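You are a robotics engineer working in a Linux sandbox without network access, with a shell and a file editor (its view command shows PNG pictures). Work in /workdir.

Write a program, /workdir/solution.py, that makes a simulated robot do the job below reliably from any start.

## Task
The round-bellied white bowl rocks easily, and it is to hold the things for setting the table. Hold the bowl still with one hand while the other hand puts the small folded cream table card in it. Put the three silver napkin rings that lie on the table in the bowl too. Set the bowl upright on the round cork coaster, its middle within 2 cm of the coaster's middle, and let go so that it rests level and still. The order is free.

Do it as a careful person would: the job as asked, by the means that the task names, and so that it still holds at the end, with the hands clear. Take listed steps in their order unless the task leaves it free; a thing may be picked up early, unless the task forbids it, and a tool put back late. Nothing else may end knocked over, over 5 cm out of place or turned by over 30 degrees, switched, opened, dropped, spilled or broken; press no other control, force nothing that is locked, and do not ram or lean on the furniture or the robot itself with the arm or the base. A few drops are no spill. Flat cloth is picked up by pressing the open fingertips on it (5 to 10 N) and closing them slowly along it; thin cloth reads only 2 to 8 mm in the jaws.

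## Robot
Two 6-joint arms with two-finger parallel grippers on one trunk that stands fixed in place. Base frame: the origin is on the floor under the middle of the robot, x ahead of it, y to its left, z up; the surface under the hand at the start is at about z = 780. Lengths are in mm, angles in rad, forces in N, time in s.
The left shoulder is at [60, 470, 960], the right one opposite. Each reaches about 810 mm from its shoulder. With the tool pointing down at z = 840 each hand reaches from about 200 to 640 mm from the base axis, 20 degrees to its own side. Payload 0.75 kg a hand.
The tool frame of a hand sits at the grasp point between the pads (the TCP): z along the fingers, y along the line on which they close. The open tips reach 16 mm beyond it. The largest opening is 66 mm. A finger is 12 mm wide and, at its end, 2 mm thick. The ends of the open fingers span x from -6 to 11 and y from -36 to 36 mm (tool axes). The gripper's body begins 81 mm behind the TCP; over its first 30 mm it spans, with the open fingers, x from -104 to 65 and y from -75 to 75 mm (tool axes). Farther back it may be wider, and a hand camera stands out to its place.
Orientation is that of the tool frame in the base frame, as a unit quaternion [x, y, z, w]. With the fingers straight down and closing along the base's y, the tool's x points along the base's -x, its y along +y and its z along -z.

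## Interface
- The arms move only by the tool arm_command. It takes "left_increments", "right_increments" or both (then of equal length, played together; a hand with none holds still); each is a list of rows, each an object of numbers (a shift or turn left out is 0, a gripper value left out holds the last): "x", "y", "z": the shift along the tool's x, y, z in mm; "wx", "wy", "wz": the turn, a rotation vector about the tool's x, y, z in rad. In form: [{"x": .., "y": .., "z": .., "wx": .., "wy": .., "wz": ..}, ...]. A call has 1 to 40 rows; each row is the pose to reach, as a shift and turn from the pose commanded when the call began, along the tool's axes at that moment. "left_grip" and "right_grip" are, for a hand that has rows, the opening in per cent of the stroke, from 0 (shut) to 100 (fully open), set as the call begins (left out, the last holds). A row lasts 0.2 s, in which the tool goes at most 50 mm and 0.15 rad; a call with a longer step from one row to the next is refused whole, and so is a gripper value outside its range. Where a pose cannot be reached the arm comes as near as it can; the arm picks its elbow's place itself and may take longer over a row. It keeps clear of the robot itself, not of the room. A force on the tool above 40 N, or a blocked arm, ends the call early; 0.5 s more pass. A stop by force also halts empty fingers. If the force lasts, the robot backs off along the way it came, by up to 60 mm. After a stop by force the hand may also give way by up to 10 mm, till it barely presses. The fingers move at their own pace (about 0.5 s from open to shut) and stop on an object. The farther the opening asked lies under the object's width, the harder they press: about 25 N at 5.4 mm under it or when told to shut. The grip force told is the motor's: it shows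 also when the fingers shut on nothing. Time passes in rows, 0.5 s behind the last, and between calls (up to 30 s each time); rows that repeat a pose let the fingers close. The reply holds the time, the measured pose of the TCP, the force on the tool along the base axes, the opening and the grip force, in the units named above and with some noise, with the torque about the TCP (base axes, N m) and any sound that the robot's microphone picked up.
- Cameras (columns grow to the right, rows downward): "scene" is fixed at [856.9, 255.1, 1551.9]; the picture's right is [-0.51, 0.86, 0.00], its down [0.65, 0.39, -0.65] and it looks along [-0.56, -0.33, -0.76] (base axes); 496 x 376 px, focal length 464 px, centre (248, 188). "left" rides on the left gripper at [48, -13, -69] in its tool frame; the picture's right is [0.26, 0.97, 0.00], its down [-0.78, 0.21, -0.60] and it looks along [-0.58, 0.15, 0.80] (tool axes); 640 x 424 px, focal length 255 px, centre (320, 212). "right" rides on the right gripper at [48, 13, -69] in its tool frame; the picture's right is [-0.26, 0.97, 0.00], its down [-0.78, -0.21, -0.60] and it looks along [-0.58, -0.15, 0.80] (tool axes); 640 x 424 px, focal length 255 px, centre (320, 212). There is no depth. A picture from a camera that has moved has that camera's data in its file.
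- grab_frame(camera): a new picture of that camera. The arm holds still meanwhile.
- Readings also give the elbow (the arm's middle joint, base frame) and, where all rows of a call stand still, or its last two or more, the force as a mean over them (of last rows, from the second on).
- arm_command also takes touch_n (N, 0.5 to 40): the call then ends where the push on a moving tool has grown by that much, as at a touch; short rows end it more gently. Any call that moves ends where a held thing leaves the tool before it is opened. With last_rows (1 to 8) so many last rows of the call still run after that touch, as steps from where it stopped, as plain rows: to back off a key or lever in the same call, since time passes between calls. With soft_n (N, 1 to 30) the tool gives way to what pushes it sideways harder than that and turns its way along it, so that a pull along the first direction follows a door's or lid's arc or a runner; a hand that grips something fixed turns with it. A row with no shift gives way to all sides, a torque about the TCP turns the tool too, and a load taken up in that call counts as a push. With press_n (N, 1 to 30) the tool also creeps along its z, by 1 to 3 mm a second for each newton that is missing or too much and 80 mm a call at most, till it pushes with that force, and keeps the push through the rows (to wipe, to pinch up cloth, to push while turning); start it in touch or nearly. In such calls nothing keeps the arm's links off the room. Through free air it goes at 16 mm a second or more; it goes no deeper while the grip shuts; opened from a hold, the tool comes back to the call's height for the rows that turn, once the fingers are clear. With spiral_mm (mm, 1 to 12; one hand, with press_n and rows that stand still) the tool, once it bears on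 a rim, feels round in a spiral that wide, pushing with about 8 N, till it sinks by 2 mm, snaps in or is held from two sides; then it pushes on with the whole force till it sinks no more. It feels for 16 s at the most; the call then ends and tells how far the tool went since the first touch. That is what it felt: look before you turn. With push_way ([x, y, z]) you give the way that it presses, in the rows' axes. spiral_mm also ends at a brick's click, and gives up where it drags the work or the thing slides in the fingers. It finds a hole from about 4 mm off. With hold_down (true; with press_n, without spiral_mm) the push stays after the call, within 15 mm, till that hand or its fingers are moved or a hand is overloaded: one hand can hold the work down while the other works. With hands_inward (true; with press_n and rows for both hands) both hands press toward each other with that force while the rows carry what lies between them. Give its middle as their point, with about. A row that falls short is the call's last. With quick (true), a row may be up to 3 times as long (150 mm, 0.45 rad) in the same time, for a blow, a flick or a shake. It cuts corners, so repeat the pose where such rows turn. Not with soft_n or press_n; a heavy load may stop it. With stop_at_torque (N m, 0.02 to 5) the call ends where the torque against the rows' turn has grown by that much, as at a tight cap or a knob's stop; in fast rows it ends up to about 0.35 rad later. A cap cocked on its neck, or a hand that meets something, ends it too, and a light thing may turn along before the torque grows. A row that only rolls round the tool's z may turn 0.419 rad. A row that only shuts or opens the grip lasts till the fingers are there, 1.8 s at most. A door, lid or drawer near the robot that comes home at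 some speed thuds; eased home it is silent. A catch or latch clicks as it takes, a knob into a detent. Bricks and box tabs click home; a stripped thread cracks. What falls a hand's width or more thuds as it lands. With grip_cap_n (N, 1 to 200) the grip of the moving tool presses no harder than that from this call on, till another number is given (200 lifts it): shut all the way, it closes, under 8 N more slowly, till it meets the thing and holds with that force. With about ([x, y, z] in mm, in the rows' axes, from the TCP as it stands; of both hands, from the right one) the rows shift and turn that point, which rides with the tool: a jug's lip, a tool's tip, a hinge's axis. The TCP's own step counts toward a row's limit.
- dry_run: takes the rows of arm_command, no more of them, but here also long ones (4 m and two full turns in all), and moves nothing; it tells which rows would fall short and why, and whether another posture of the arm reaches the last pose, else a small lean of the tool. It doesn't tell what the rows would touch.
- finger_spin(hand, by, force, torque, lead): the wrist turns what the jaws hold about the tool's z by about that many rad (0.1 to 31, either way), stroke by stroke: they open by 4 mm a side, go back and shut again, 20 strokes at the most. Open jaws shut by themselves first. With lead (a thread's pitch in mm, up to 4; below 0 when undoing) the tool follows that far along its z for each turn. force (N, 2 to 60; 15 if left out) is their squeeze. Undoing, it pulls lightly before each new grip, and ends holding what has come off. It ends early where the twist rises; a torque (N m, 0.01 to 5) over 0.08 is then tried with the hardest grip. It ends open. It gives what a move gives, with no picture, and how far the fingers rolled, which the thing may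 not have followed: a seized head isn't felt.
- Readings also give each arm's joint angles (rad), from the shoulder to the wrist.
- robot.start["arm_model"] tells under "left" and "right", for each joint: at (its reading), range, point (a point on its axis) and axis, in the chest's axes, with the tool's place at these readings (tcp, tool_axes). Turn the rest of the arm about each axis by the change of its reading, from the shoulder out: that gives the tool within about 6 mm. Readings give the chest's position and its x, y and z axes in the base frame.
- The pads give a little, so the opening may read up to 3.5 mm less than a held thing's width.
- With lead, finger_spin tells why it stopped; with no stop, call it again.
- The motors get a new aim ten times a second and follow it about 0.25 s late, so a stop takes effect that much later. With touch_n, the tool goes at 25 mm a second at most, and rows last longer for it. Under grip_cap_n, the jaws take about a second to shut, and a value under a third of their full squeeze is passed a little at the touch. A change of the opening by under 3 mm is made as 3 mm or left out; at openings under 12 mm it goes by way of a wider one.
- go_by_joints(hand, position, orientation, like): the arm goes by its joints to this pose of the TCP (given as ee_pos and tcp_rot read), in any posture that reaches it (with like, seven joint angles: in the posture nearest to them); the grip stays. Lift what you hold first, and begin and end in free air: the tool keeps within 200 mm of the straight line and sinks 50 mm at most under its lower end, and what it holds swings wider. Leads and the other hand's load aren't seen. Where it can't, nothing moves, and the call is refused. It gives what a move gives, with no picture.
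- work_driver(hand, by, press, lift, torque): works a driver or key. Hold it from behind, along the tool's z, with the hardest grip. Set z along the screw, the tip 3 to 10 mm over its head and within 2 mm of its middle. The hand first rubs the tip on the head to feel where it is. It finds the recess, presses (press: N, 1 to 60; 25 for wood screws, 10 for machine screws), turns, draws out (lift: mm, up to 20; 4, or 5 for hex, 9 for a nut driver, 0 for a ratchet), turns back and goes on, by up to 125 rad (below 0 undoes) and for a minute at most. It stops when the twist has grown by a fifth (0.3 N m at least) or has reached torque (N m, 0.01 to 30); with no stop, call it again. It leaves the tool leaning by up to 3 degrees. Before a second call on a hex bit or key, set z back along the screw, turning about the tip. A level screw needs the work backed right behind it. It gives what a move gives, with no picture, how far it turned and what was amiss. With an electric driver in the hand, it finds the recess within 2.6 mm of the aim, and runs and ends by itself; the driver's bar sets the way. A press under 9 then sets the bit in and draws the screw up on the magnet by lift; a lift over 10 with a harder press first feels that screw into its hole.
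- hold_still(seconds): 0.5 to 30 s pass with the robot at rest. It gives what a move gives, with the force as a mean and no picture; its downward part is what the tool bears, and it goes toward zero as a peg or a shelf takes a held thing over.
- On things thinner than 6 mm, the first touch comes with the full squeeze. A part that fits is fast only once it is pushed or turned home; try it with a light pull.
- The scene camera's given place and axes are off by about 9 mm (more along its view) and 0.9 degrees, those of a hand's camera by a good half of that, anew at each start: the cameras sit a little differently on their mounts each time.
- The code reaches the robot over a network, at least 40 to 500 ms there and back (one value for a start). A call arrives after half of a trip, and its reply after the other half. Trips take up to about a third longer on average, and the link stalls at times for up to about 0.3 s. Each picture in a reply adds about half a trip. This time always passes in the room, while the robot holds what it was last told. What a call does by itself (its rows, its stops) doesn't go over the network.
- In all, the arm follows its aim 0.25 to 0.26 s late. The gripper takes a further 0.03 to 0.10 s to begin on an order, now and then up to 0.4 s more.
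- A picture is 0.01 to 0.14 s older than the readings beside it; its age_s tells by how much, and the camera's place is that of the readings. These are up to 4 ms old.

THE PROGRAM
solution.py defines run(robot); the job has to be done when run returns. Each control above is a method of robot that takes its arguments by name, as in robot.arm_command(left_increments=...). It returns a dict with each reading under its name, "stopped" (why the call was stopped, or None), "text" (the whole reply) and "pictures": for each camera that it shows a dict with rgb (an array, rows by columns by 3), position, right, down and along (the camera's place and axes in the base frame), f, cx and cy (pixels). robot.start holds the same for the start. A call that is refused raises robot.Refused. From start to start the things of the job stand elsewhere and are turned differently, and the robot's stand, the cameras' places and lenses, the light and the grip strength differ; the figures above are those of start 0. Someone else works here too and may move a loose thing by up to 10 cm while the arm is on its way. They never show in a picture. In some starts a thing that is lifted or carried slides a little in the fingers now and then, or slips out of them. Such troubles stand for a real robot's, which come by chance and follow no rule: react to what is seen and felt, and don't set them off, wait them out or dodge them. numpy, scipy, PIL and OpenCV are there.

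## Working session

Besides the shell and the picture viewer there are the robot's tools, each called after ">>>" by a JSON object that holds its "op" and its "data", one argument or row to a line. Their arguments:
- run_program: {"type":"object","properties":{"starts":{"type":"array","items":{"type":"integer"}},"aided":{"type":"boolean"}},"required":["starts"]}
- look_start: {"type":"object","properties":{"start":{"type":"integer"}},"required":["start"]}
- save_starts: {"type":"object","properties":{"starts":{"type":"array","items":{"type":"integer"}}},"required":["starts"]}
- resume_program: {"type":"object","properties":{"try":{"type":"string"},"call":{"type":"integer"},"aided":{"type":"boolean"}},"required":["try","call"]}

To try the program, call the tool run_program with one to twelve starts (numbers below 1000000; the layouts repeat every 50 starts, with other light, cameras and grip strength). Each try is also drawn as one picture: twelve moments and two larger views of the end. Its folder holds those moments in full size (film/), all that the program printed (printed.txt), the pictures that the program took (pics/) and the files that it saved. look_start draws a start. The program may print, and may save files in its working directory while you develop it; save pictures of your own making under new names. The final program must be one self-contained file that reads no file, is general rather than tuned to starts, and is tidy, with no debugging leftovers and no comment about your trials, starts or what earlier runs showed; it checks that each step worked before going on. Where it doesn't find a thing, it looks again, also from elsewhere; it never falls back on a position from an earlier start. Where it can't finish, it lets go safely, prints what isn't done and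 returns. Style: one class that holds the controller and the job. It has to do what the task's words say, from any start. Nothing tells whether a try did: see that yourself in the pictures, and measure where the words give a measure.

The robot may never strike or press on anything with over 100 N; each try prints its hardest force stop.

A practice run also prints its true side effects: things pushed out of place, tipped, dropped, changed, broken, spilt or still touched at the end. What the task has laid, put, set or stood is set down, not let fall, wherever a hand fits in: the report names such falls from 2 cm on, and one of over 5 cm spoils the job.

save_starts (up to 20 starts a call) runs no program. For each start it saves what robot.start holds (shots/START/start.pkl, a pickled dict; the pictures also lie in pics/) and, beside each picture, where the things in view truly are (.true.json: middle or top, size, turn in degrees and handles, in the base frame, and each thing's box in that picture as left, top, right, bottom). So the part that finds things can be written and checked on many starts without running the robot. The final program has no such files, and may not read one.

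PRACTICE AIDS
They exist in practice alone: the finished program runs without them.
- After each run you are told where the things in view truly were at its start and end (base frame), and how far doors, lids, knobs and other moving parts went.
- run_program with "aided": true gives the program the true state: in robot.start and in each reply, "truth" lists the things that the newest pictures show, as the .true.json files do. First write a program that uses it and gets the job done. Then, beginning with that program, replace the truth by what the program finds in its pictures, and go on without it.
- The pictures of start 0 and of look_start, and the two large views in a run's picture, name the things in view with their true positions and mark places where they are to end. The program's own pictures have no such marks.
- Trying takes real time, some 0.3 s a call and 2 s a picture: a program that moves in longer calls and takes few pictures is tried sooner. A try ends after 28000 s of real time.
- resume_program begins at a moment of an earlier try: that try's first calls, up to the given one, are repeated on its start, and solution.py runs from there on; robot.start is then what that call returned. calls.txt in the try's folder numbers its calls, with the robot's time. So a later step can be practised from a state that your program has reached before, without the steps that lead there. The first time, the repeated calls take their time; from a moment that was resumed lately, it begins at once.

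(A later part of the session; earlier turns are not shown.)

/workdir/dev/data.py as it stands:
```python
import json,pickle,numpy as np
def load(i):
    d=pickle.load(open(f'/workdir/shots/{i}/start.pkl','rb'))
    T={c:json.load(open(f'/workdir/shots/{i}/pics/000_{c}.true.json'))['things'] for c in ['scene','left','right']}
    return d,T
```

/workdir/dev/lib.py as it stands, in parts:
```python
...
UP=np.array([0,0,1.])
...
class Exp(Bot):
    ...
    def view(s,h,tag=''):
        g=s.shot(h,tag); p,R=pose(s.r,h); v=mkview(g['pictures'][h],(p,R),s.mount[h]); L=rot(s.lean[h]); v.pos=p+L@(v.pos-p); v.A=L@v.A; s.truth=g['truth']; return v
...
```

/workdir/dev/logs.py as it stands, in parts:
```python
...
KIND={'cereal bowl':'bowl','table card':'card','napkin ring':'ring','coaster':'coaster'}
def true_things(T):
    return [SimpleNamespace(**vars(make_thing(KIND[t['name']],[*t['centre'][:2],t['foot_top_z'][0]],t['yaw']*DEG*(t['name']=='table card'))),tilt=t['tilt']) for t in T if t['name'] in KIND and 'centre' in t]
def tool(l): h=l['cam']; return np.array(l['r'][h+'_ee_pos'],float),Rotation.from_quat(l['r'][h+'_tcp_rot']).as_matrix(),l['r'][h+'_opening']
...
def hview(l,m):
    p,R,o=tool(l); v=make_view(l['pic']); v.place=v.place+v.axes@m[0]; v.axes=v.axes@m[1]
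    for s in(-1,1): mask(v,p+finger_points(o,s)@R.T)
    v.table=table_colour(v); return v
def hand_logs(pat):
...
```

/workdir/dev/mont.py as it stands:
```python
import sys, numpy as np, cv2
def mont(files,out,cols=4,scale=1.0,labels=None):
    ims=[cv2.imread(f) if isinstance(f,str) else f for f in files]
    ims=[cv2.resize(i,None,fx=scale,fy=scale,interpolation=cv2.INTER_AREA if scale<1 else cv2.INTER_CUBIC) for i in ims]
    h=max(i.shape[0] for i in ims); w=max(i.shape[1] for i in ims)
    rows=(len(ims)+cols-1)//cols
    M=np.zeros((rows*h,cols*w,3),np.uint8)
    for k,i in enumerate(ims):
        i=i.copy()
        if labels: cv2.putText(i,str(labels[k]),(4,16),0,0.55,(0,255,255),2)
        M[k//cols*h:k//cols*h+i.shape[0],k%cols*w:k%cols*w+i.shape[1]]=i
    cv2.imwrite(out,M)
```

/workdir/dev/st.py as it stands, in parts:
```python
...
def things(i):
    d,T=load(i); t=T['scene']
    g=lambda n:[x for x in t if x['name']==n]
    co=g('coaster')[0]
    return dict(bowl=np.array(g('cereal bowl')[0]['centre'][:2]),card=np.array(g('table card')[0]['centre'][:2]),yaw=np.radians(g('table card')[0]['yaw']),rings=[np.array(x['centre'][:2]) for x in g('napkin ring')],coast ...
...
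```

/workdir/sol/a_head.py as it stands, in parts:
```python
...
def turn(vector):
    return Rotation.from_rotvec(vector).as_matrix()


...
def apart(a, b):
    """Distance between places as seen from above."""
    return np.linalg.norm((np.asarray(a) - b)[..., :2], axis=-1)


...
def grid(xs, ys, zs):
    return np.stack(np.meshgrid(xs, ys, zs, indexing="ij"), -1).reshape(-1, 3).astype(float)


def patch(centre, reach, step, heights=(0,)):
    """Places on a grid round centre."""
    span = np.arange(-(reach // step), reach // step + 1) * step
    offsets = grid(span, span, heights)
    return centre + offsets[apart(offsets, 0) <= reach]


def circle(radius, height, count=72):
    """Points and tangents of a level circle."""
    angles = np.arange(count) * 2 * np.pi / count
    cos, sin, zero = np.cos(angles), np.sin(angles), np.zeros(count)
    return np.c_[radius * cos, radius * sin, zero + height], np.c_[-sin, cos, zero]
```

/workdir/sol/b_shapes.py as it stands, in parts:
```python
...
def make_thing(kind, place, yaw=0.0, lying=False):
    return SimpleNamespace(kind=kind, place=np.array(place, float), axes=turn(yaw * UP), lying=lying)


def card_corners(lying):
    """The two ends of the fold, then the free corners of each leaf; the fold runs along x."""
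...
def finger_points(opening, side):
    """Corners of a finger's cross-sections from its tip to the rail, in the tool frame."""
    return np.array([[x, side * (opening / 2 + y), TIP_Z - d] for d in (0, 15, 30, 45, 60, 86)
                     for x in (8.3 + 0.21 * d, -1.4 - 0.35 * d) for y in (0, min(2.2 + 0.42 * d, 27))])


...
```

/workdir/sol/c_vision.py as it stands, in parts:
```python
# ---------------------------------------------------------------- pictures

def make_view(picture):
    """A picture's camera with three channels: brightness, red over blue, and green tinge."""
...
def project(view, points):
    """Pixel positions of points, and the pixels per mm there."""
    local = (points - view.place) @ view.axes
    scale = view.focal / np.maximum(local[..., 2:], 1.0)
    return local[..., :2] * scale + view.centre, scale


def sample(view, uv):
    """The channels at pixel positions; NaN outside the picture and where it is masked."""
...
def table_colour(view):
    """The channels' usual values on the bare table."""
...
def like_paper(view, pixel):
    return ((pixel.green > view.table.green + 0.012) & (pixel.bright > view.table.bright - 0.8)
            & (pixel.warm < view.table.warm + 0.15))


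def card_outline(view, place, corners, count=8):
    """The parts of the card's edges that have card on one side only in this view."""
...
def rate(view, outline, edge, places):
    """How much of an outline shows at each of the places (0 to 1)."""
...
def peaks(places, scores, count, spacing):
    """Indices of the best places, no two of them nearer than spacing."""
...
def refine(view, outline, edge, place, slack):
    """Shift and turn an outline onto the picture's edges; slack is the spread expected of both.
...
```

View /workdir/dev/m.png

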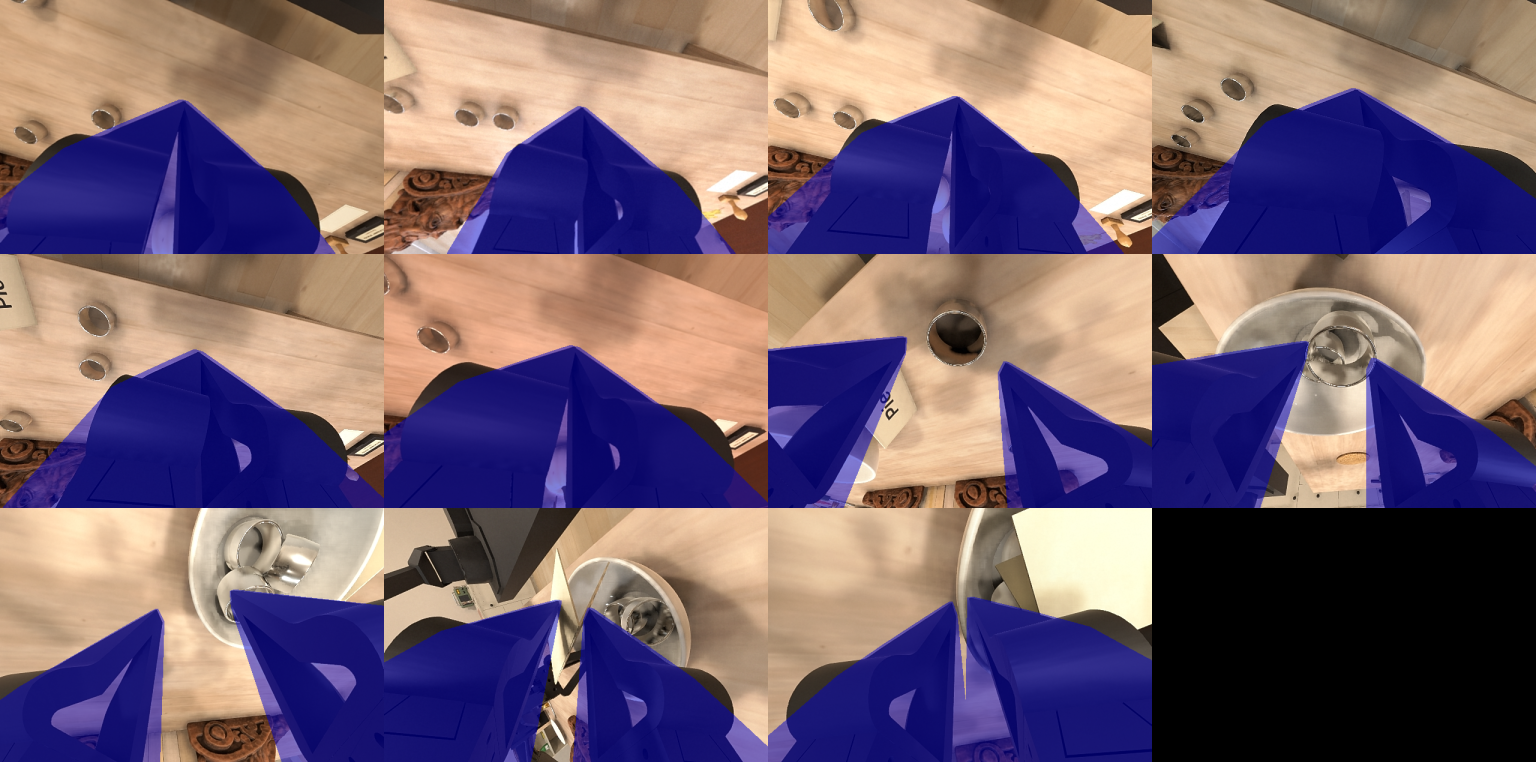

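```bash
cd /workdir; python - <<'E'
s=open('sol/b_shapes.py').read()
s=s.replace('''    return np.array([[x, side * (opening / 2 + y), TIP_Z - d] for d in (0, 15, 30, 45, 60, 86)
                     for x in (8.3 + 0.21 * d, -1.4 - 0.35 * d) for y in (0, min(2.2 + 0.42 * d, 27))])
''','''    return np.array([[x, side * (opening / 2 + y), TIP_Z - d] for d in (0, 15, 30, 45, 60, 86)
                     for x in (8.3 + 0.21 * d, -1.4 - 0.35 * d) for y in (0.07 * d, min(2.2 + 0.42 * d, 30))])
''')
open('sol/b_shapes.py','w').write(s)
E
cat >> sol/c_vision.py <<'E'


def outline_of(view, thing):
    """What to look for: a thing's outline about its place, and the test for its edge."""
    if thing.kind == "card":
        return card_outline(view, thing.place, card_corners(thing.lying) @ thing.axes.T), card_edge
    if thing.kind == "bowl":
        return circle(BOWL_RADIUS - 0.5, BOWL_HEIGHT - 1), bowl_edge
    if thing.kind == "coaster":
        points, tangents = circle(COASTER_RADIUS, 0, 48)
        points[points @ (view.place - thing.place) < 0, 2] = COASTER_HEIGHT
        return (points, tangents), coaster_edge
    points, tangents = circle(RING_RADIUS - 2, RING_HEIGHT, 48)
    return (points @ thing.axes.T, tangents @ thing.axes.T), ring_edge


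def seek(view, thing, reach, spin=0.0, allowed=None):
    """The best fit for a thing within reach of its place and spin of its turn, or None."""
    scale = project(view, thing.place + 30 * UP)[1][0]
    places = patch(thing.place, reach, np.clip(1.6 / scale, 1.2, 3.0), (-9, 0, 9))
    if allowed is not None:
        places = places[allowed(places)]
    if not len(places):
        return None
    turns = [turn(angle * UP) @ thing.axes for angle in np.linspace(-spin, spin, int(spin / (4 * DEG)) + 1)]
    scores = []
    for axes in turns:
        (points, tangents), edge = outline_of(view, moved(thing, axes=axes))
        scores.append(rate(view, (points[::2], tangents[::2]), edge, places))
    scores, fits = np.array(scores), []
    tilt = 0.02 if thing.kind == "ring" else 0.05
    for i in peaks(places, scores.max(0), 4, 8):
        guess = moved(thing, places[i], turns[scores[:, i].argmax()])
        fit = refine(view, *outline_of(view, guess), guess.place, [20, 20, 20, tilt, tilt, 0.1 if spin else 0.001])
        fit.axes = fit.turn @ guess.axes
        fits.append(fit)
    return max(fits, key=lambda fit: fit.quality, default=None)
E
cat >> sol/b_shapes.py <<'E'


def moved(thing, place=None, axes=None):
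    """A copy of a thing with another place or turn."""
    return SimpleNamespace(kind=thing.kind, lying=thing.lying, place=thing.place if place is None else place,
                           axes=thing.axes if axes is None else axes)
E
cat > dev/t2.py <<'E'
exec(open('/workdir/dev/logs.py').read())
kind=sys.argv[1]; rows=[];ims=[];t0=time.time()
for run,i,l,m in hand_logs(sys.argv[2]):
    v=hview(l,m); TT=true_things(l['truth'])
    for t in TT:
        if t.kind!=kind or t.tilt>3 or t.place[2]>783: continue
        ol,e=outline_of(v,t)
        if len(ol[0])<5: continue
        vis=np.isfinite(sample(v,project(v,t.place+ol[0])[0]).bright).mean(); dist=np.linalg.norm(t.place-v.place)
        if vis<(.45 if kind=='bowl' else .8) or dist>420: continue
        f=seek(v,t,45,12*DEG*(kind=='card'))
        if f is None: rows.append((run,i,0,0,dist,99,0,0)); continue
        w=np.cross(f.axes[:,2],UP); 
        rows.append((run,i,f.quality,f.seen,dist,apart(f.place,t.place),f.place[2]-780,np.linalg.norm(w)/DEG))
        im=l['pic']['rgb'][:,:,::-1].copy(); ol,e=outline_of(v,moved(t,f.place,f.axes))
        for u in project(v,f.place+ol[0]@(f.turn.T if kind in('bowl','coaster') else np.eye(3)))[0]: cv2.circle(im,(int(u[0]),int(u[1])),1,(0,255,0),-1)
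        ims.append((f.quality,im,f'{run} {i} q{f.quality:.2f}'))
r=np.array([x[2:] for x in rows]); np.set_printoptions(precision=2)
print(len(r),(time.time()-t0)/len(r),'s each; q, seen, dist, err, dz, tilt'); print(np.percentile(r,[0,5,25,50,95,100],axis=0))
ims.sort(key=lambda x:x[0]); mont([x[1] for x in ims[:12]],'dev/m.png',4,.6,[x[2] for x in ims[:12]])
E
python dev/t2.py ring '0*'
```

```text
213 0.0987301745884855 s each; q, seen, dist, err, dz, tilt
[[  0.     0.48 127.78   0.5  -38.78   0.  ]
 [  0.64   0.69 132.24   1.92 -12.94   0.15]
 [  0.78   1.   183.91   4.42  -3.16   0.34]
 [  0.85   1.   258.94   7.04  -0.55   0.63]
 [  0.99   1.   388.    25.31  12.64   1.46]
 [  1.     1.   411.38  88.32  33.75   2.38]]
```

View /workdir/dev/m.png

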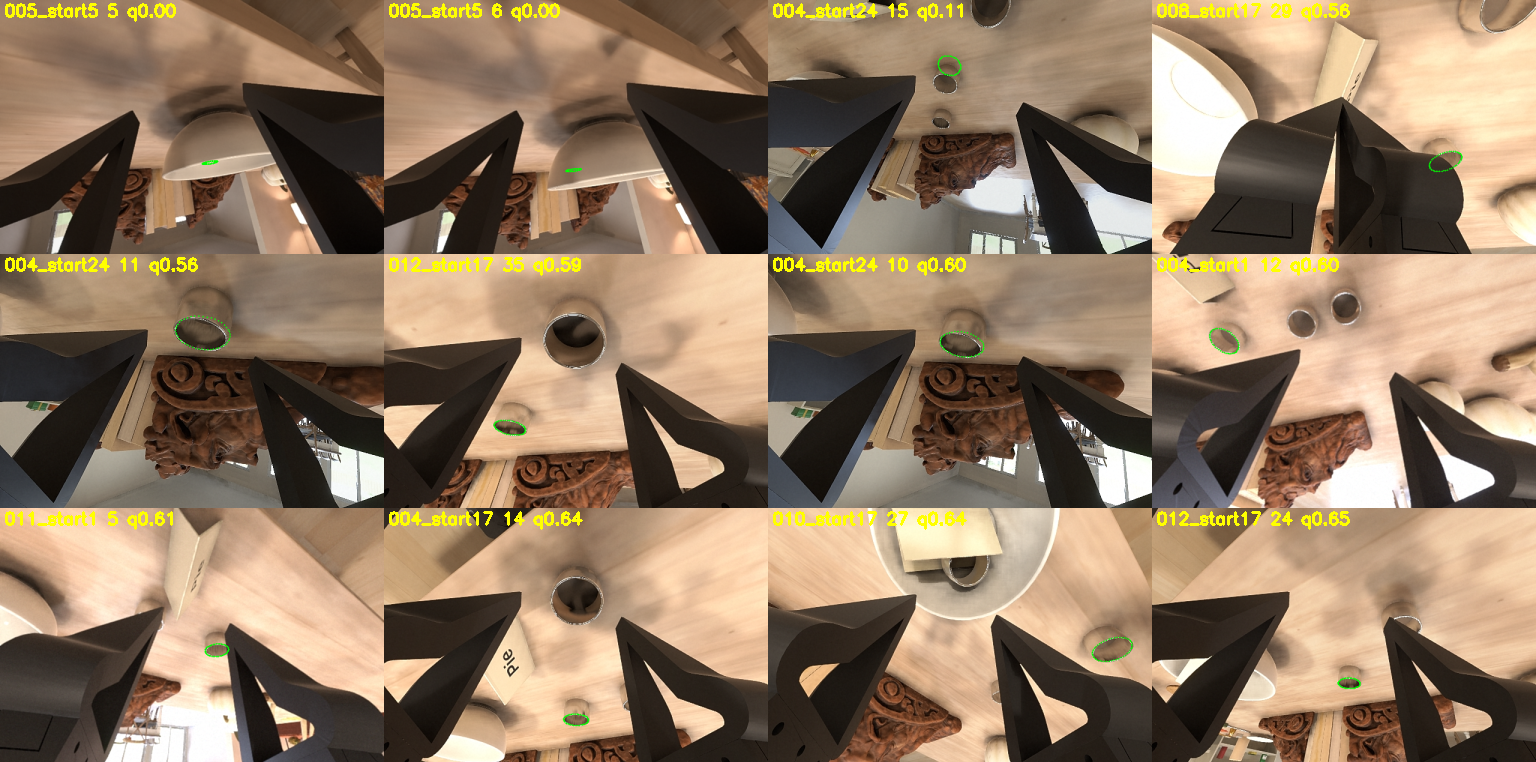

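```bash
cd /workdir; python dev/t2.py coaster '0*'; cp dev/m.png dev/m0.png; python dev/t2.py bowl '0*'; cp dev/m.png dev/m1.png; python dev/t2.py card '0*'
```

```text
11 0.6322131156921387 s each; q, seen, dist, err, dz, tilt
[[  0.66   0.73 248.44   3.35  -0.87   0.16]
 [  0.71   0.8  250.01   3.69  -0.8    0.17]
 [  0.81   1.   253.11   5.62   0.53   0.49]
 [  0.83   1.   254.63   8.96   1.37   0.79]
 [  0.98   1.   362.03  20.15   9.05   2.83]
 [  0.98   1.   377.62  25.36   9.95   3.32]]
138 0.11252216152522874 s each; q, seen, dist, err, dz, tilt
[[  0.31   0.42 158.75   0.45 -16.48   0.34]
 [  0.64   0.47 181.12   3.38 -11.64   0.69]
 [  0.84   0.55 216.72   5.26  -2.78   2.02]
 [  0.97   0.6  238.63   7.32  -1.73   3.  ]
 [  1.01   1.   356.43  24.96  17.49   5.77]
 [  1.03   1.   418.25  34.01  22.95   5.94]]
80 0.2506812036037445 s each; q, seen, dist, err, dz, tilt
[[  0.34   0.69 136.66   1.83  -3.39   0.21]
 [  0.63   0.78 142.53   3.2   -2.56   1.01]
 [  0.76   0.94 171.99   5.75   0.41   2.04]
 [  0.8    1.   195.48   6.47   1.03   2.57]
 [  0.87   1.   330.13  16.59   7.49   5.25]
 [  0.89   1.   398.77  23.96  11.27   5.45]]
```

View /workdir/dev/m1.png

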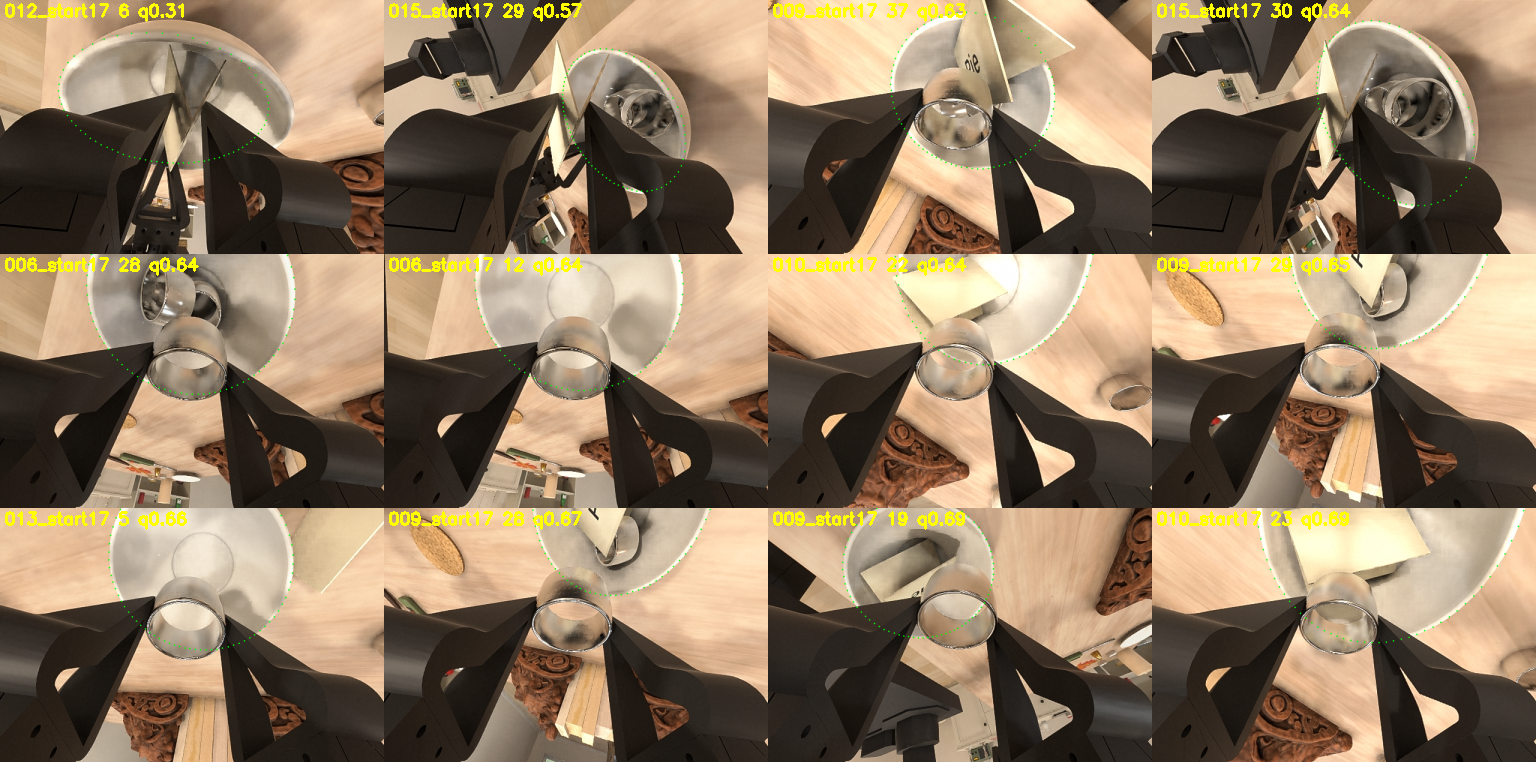

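View /workdir/dev/m.png

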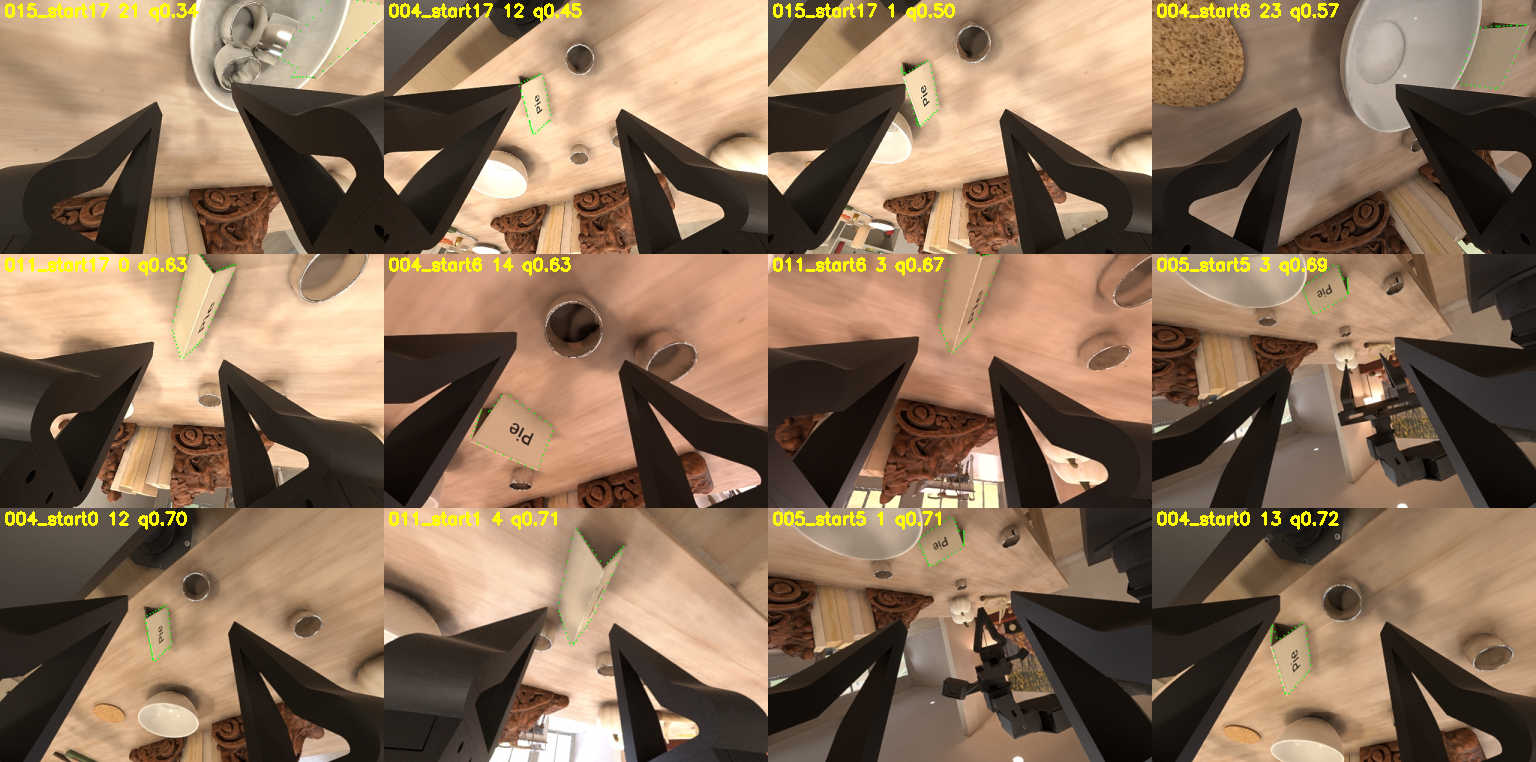

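```bash
cd /workdir; cat > dev/t3.py <<'E'
exec(open('/workdir/dev/logs.py').read())
rng=np.random.default_rng(0); ims=[]
for kind in sys.argv[1].split(','):
  rows=[];t0=time.time();im_k=[]
  for run,i,l,m in hand_logs(sys.argv[2]):
    p,R,o=tool(l)
    if o<40 or p[2]<860 or rng.random()>float(sys.argv[3]): continue
    v=hview(l,m); TT=true_things(l['truth']); c=p+R[:,2]*(p[2]-780)/-R[2,2]-30*R[:,0]; c[2]=780
    same=[t.place for t in TT if t.kind==kind]; bowl=[t.place for t in TT if t.kind=='bowl']
    ok=lambda P:(P[:,0]>215)&(P[:,0]<690)&np.all([apart(P,s)>(60 if kind=='ring' else 90) for s in same]+[apart(P,b)>90 for b in bowl]+[P[:,0]>0],0)
    t=make_thing(kind,c); f=seek(v,t,120,90*DEG*(kind=='card'),ok)
    if f is None: continue
    rows.append(f.quality); im=l['pic']['rgb'][:,:,::-1].copy(); ol,e=outline_of(v,moved(t,f.place,f.axes))
    for u in project(v,f.place+ol[0]@(f.turn.T if kind in('bowl','coaster') else np.eye(3)))[0]: cv2.circle(im,(int(u[0]),int(u[1])),2,(0,255,0),-1)
    im_k.append((f.quality,im,f'{run} {i} q{f.quality:.2f} s{f.seen:.2f}'))
  print(kind,len(rows),round((time.time()-t0)/len(rows),2),np.percentile(rows,[50,90,100]).round(2).tolist()); im_k.sort(key=lambda x:-x[0]); ims+=im_k[:4]
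mont([x[1] for x in ims],'dev/m.png',4,.55,[x[2] for x in ims])
E
timeout 550 python dev/t3.py ring,bowl,coaster '004*' .6
```

```text
ring 59 0.28 [0.15, 0.39, 0.91]
bowl 68 0.34 [0.07, 0.11, 0.62]
coaster 63 0.23 [0.13, 0.21, 0.27]
```

View /workdir/dev/m.png

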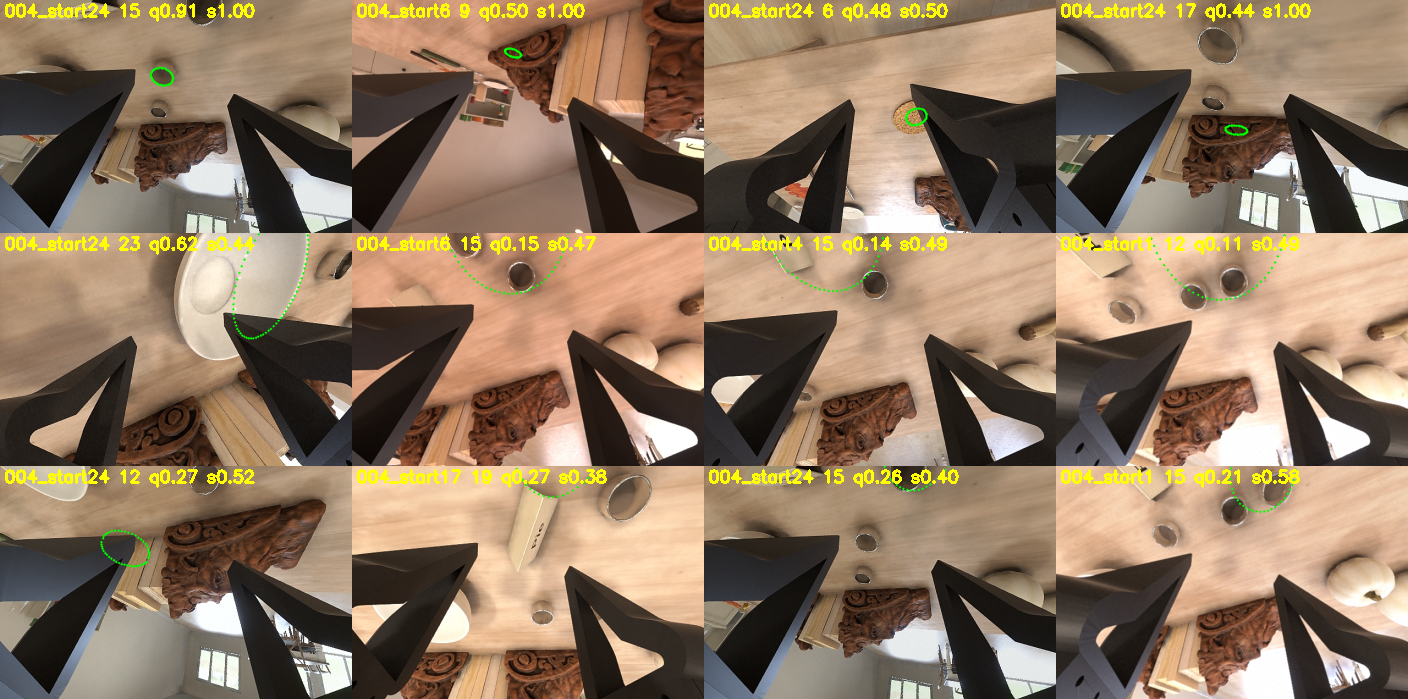

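```bash
cd /workdir; python - <<'E'
s=open('sol/c_vision.py').read()
s=s.replace('''    if allowed is not None:
        places = places[allowed(places)]
    if not len(places):''','''    if allowed is not None:
        places = places[allowed(places)]
    if thing.kind == "card" and reach > 50 and len(places):
        core = places[:, None] + np.outer((25, 35, 45), UP)
        places = places[like_paper(view, sample(view, project(view, core)[0])).any(1)]
    if not len(places):''')
s=s.replace("np.linspace(-spin, spin, int(spin / (4 * DEG)) + 1)","np.linspace(-spin, spin, int(spin / (5 * DEG)) + 1)")
open('sol/c_vision.py','w').write(s)
E
cat > dev/t4.py <<'E'
exec(open('/workdir/dev/logs.py').read())
from data import load
from st import things
res=[];ims=[];t0=time.time()
for i in list(range(40))+list(range(50,90)):
    d,T=load(i); t=things(i); v=make_view(d['pictures']['scene']); v.table=table_colour(v)
    G=grid(np.arange(220,660,4),np.arange(-520,220,4),[TABLE]); b=G[rate(v,circle(75,66,48),bowl_edge,G).argmax()]
    G=grid(np.arange(200,620,3.5),np.arange(-250,400,3.5),[TABLE]); G=G[apart(G,b)>90]
    G=G[like_paper(v,sample(v,project(v,G[:,None]+[[0,0,45],[0,0,35],[0,0,25]])[0])).any(1)]
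    yaws=np.arange(0,180,10)*DEG
    S=np.array([rate(v,card_outline(v,np.array([380,80,780.]),card_corners(False)@turn(y*UP).T,5),card_edge,G) for y in yaws])
    c=[]
    for j in peaks(G,S.max(0),4,50):
        g=make_thing('card',G[j],yaws[S[:,j].argmax()]); f=refine(v,*outline_of(v,g),g.place,[5,5,3,.01,.01,.1])
        core=g.place+np.array([[x,y,z] for x in(-30,0,30) for y,z in((0,50),(5,42),(-5,42))])@g.axes.T
        px=sample(v,project(v,core)[0]); fill=np.mean(like_paper(v,px))
        c.append((apart(G[j][:2],t['card'])<55,S[:,j].max(),f.quality,fill,moved(g,f.place,f.turn@g.axes)))
    tr=[x for x in c if x[0]]; fa=[x for x in c if not x[0]]
    res.append([i]+[max([0]+[x[k] for x in X]) for k in(1,2) for X in(tr,fa)])
    if res[-1][1]<res[-1][2]+.08 or res[-1][3]<res[-1][4]+.08:
        im=cv2.resize(d['pictures']['scene']['rgb'][:,:,::-1],None,fx=1,fy=1)
        for x in c[:2]:
            uv=project(v,x[4].place+outline_of(v,x[4])[0][0])[0]
            for u in uv: cv2.circle(im,(int(u[0]),int(u[1])),0,(255,0,0),-1)
            cv2.putText(im,f'{x[1]:.2f} {x[2]:.2f} {x[3]:.1f}',tuple(uv.max(0).astype(int)),0,.4,(255,0,0))
        ims.append((im,i))
r=np.array(res); print(np.percentile(r[:,1:],[0,5,50,95,100],axis=0).round(2).tolist(),(time.time()-t0)/80,[x[1] for x in ims])
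mont([x[0] for x in ims[:6]],'dev/m.png',3,1.1,[x[1] for x in ims[:6]])
E
python dev/t4.py; cp dev/m.png dev/m0.png; timeout 400 python dev/t3.py card '004*' .3
```

```text
[[0.0, 0.31, 0.0, 0.24], [0.53, 0.35, 0.46, 0.28], [0.72, 0.45, 0.69, 0.37], [0.87, 0.64, 0.81, 0.57], [0.93, 0.91, 0.92, 0.68]] 0.41673819422721864 [2, 3, 5, 7, 17, 29, 33, 50, 54, 58, 68, 76]
card 30 0.29 [0.19, 0.36, 0.46]
```

View /workdir/dev/m0.png

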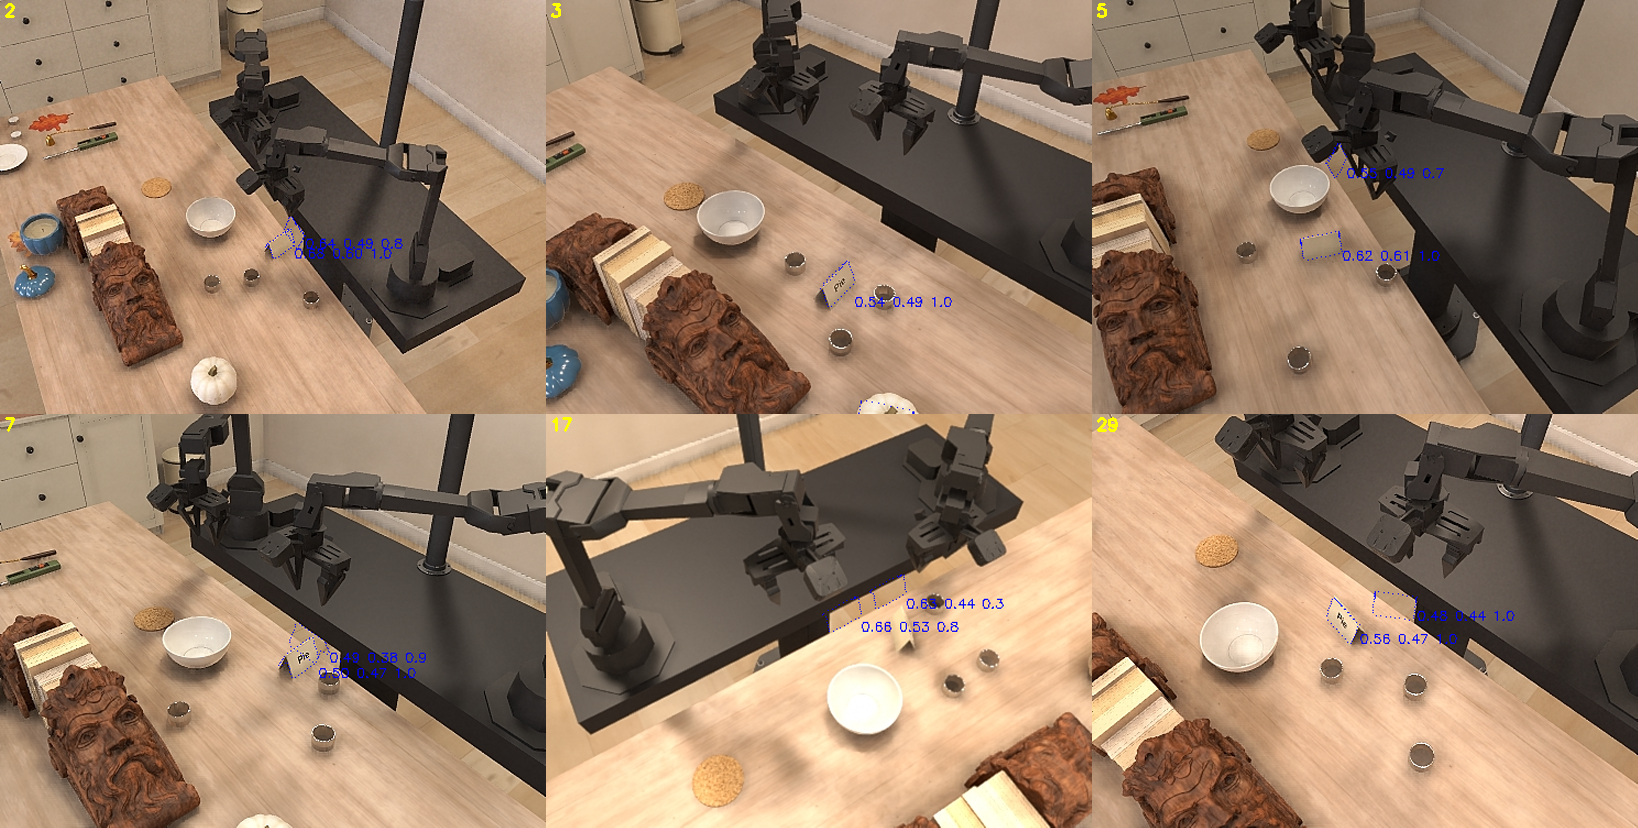

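```bash
cd /workdir; ls runs/015_start17/pics | head -6; df -h . | tail -1; python - <<'E'
exec(open('/workdir/dev/logs.py').read())
from data import load
from st import things
rr=[];rc=[];rb=[];cb=[];bc=[];names={}
for i in range(40):
    t=things(i); R=t['rings']; c=make_thing('card',[*t['card'],780],t['yaw'])
    rr.append(min(apart(R[a],R[b]) for a,b in((0,1),(0,2),(1,2)))); rc.append(min(gap(c,np.r_[r,790])-23 for r in R)); rb.append(min(apart(r,t['bowl']) for r in R)); cb.append(gap(c,np.r_[t['bowl'],790])-75); bc.append(apart(t['bowl'],t['coaster']))
    for x in load(i)[1]['scene']:
        if x['name'] not in KIND and 'centre' in x: names.setdefault(x['name'],[]).append(x['centre']+x['size'])
for n,a in(('ring-ring centres',rr),('ring-card gap',rc),('ring-bowl centres',rb),('card-bowl gap',cb),('bowl-coaster',bc)): print(n,np.percentile(a,[0,10,50]))
for n,a in names.items():
    a=np.array(a)
    if a[:,0].min()<800 and abs(a[:,1]).min()<750: print(n,len(a),a[:,:2].min(0),a[:,:2].max(0),a[0,3:])
E
```

```text
054_left.json
054_left.png
055_right.json
055_right.png
056_scene.json
056_scene.png
/dev/vda        252G  2.4G   79G   3% /
ring-ring centres [ 71.1  89.  128. ]
ring-card gap [23.6 33.6 61.9]
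ring-bowl centres [137.1 158.1 203. ]
card-bowl gap [ 39.2  52.9 106.1]
bowl-coaster [158.  190.9 247.4]
dark carved bookend 9 [739.  74.] [739. 174.] [183. 278. 196.]
thin coverless book 8 [ 743. -189.] [743. -39.] [114.  21. 170.]
glue-stained coverless book 7 [ 741. -160.] [741. -10.] [112.  37. 160.]
tall coverless book 6 [ 743. -128.] [743.  22.] [116.  27. 169.]
short pale coverless book 5 [743. -99.] [743.  51.] [110.  31. 147.]
brown carved bookend 2 [ 746. -323.] [ 746. -273.] [183. 278. 195.]
short tan coverless book 4 [742. -66.] [742.  34.] [108.  34. 146.]
medium white pumpkin 4 [645. 415.] [645. 465.] [107. 112. 106.]
```

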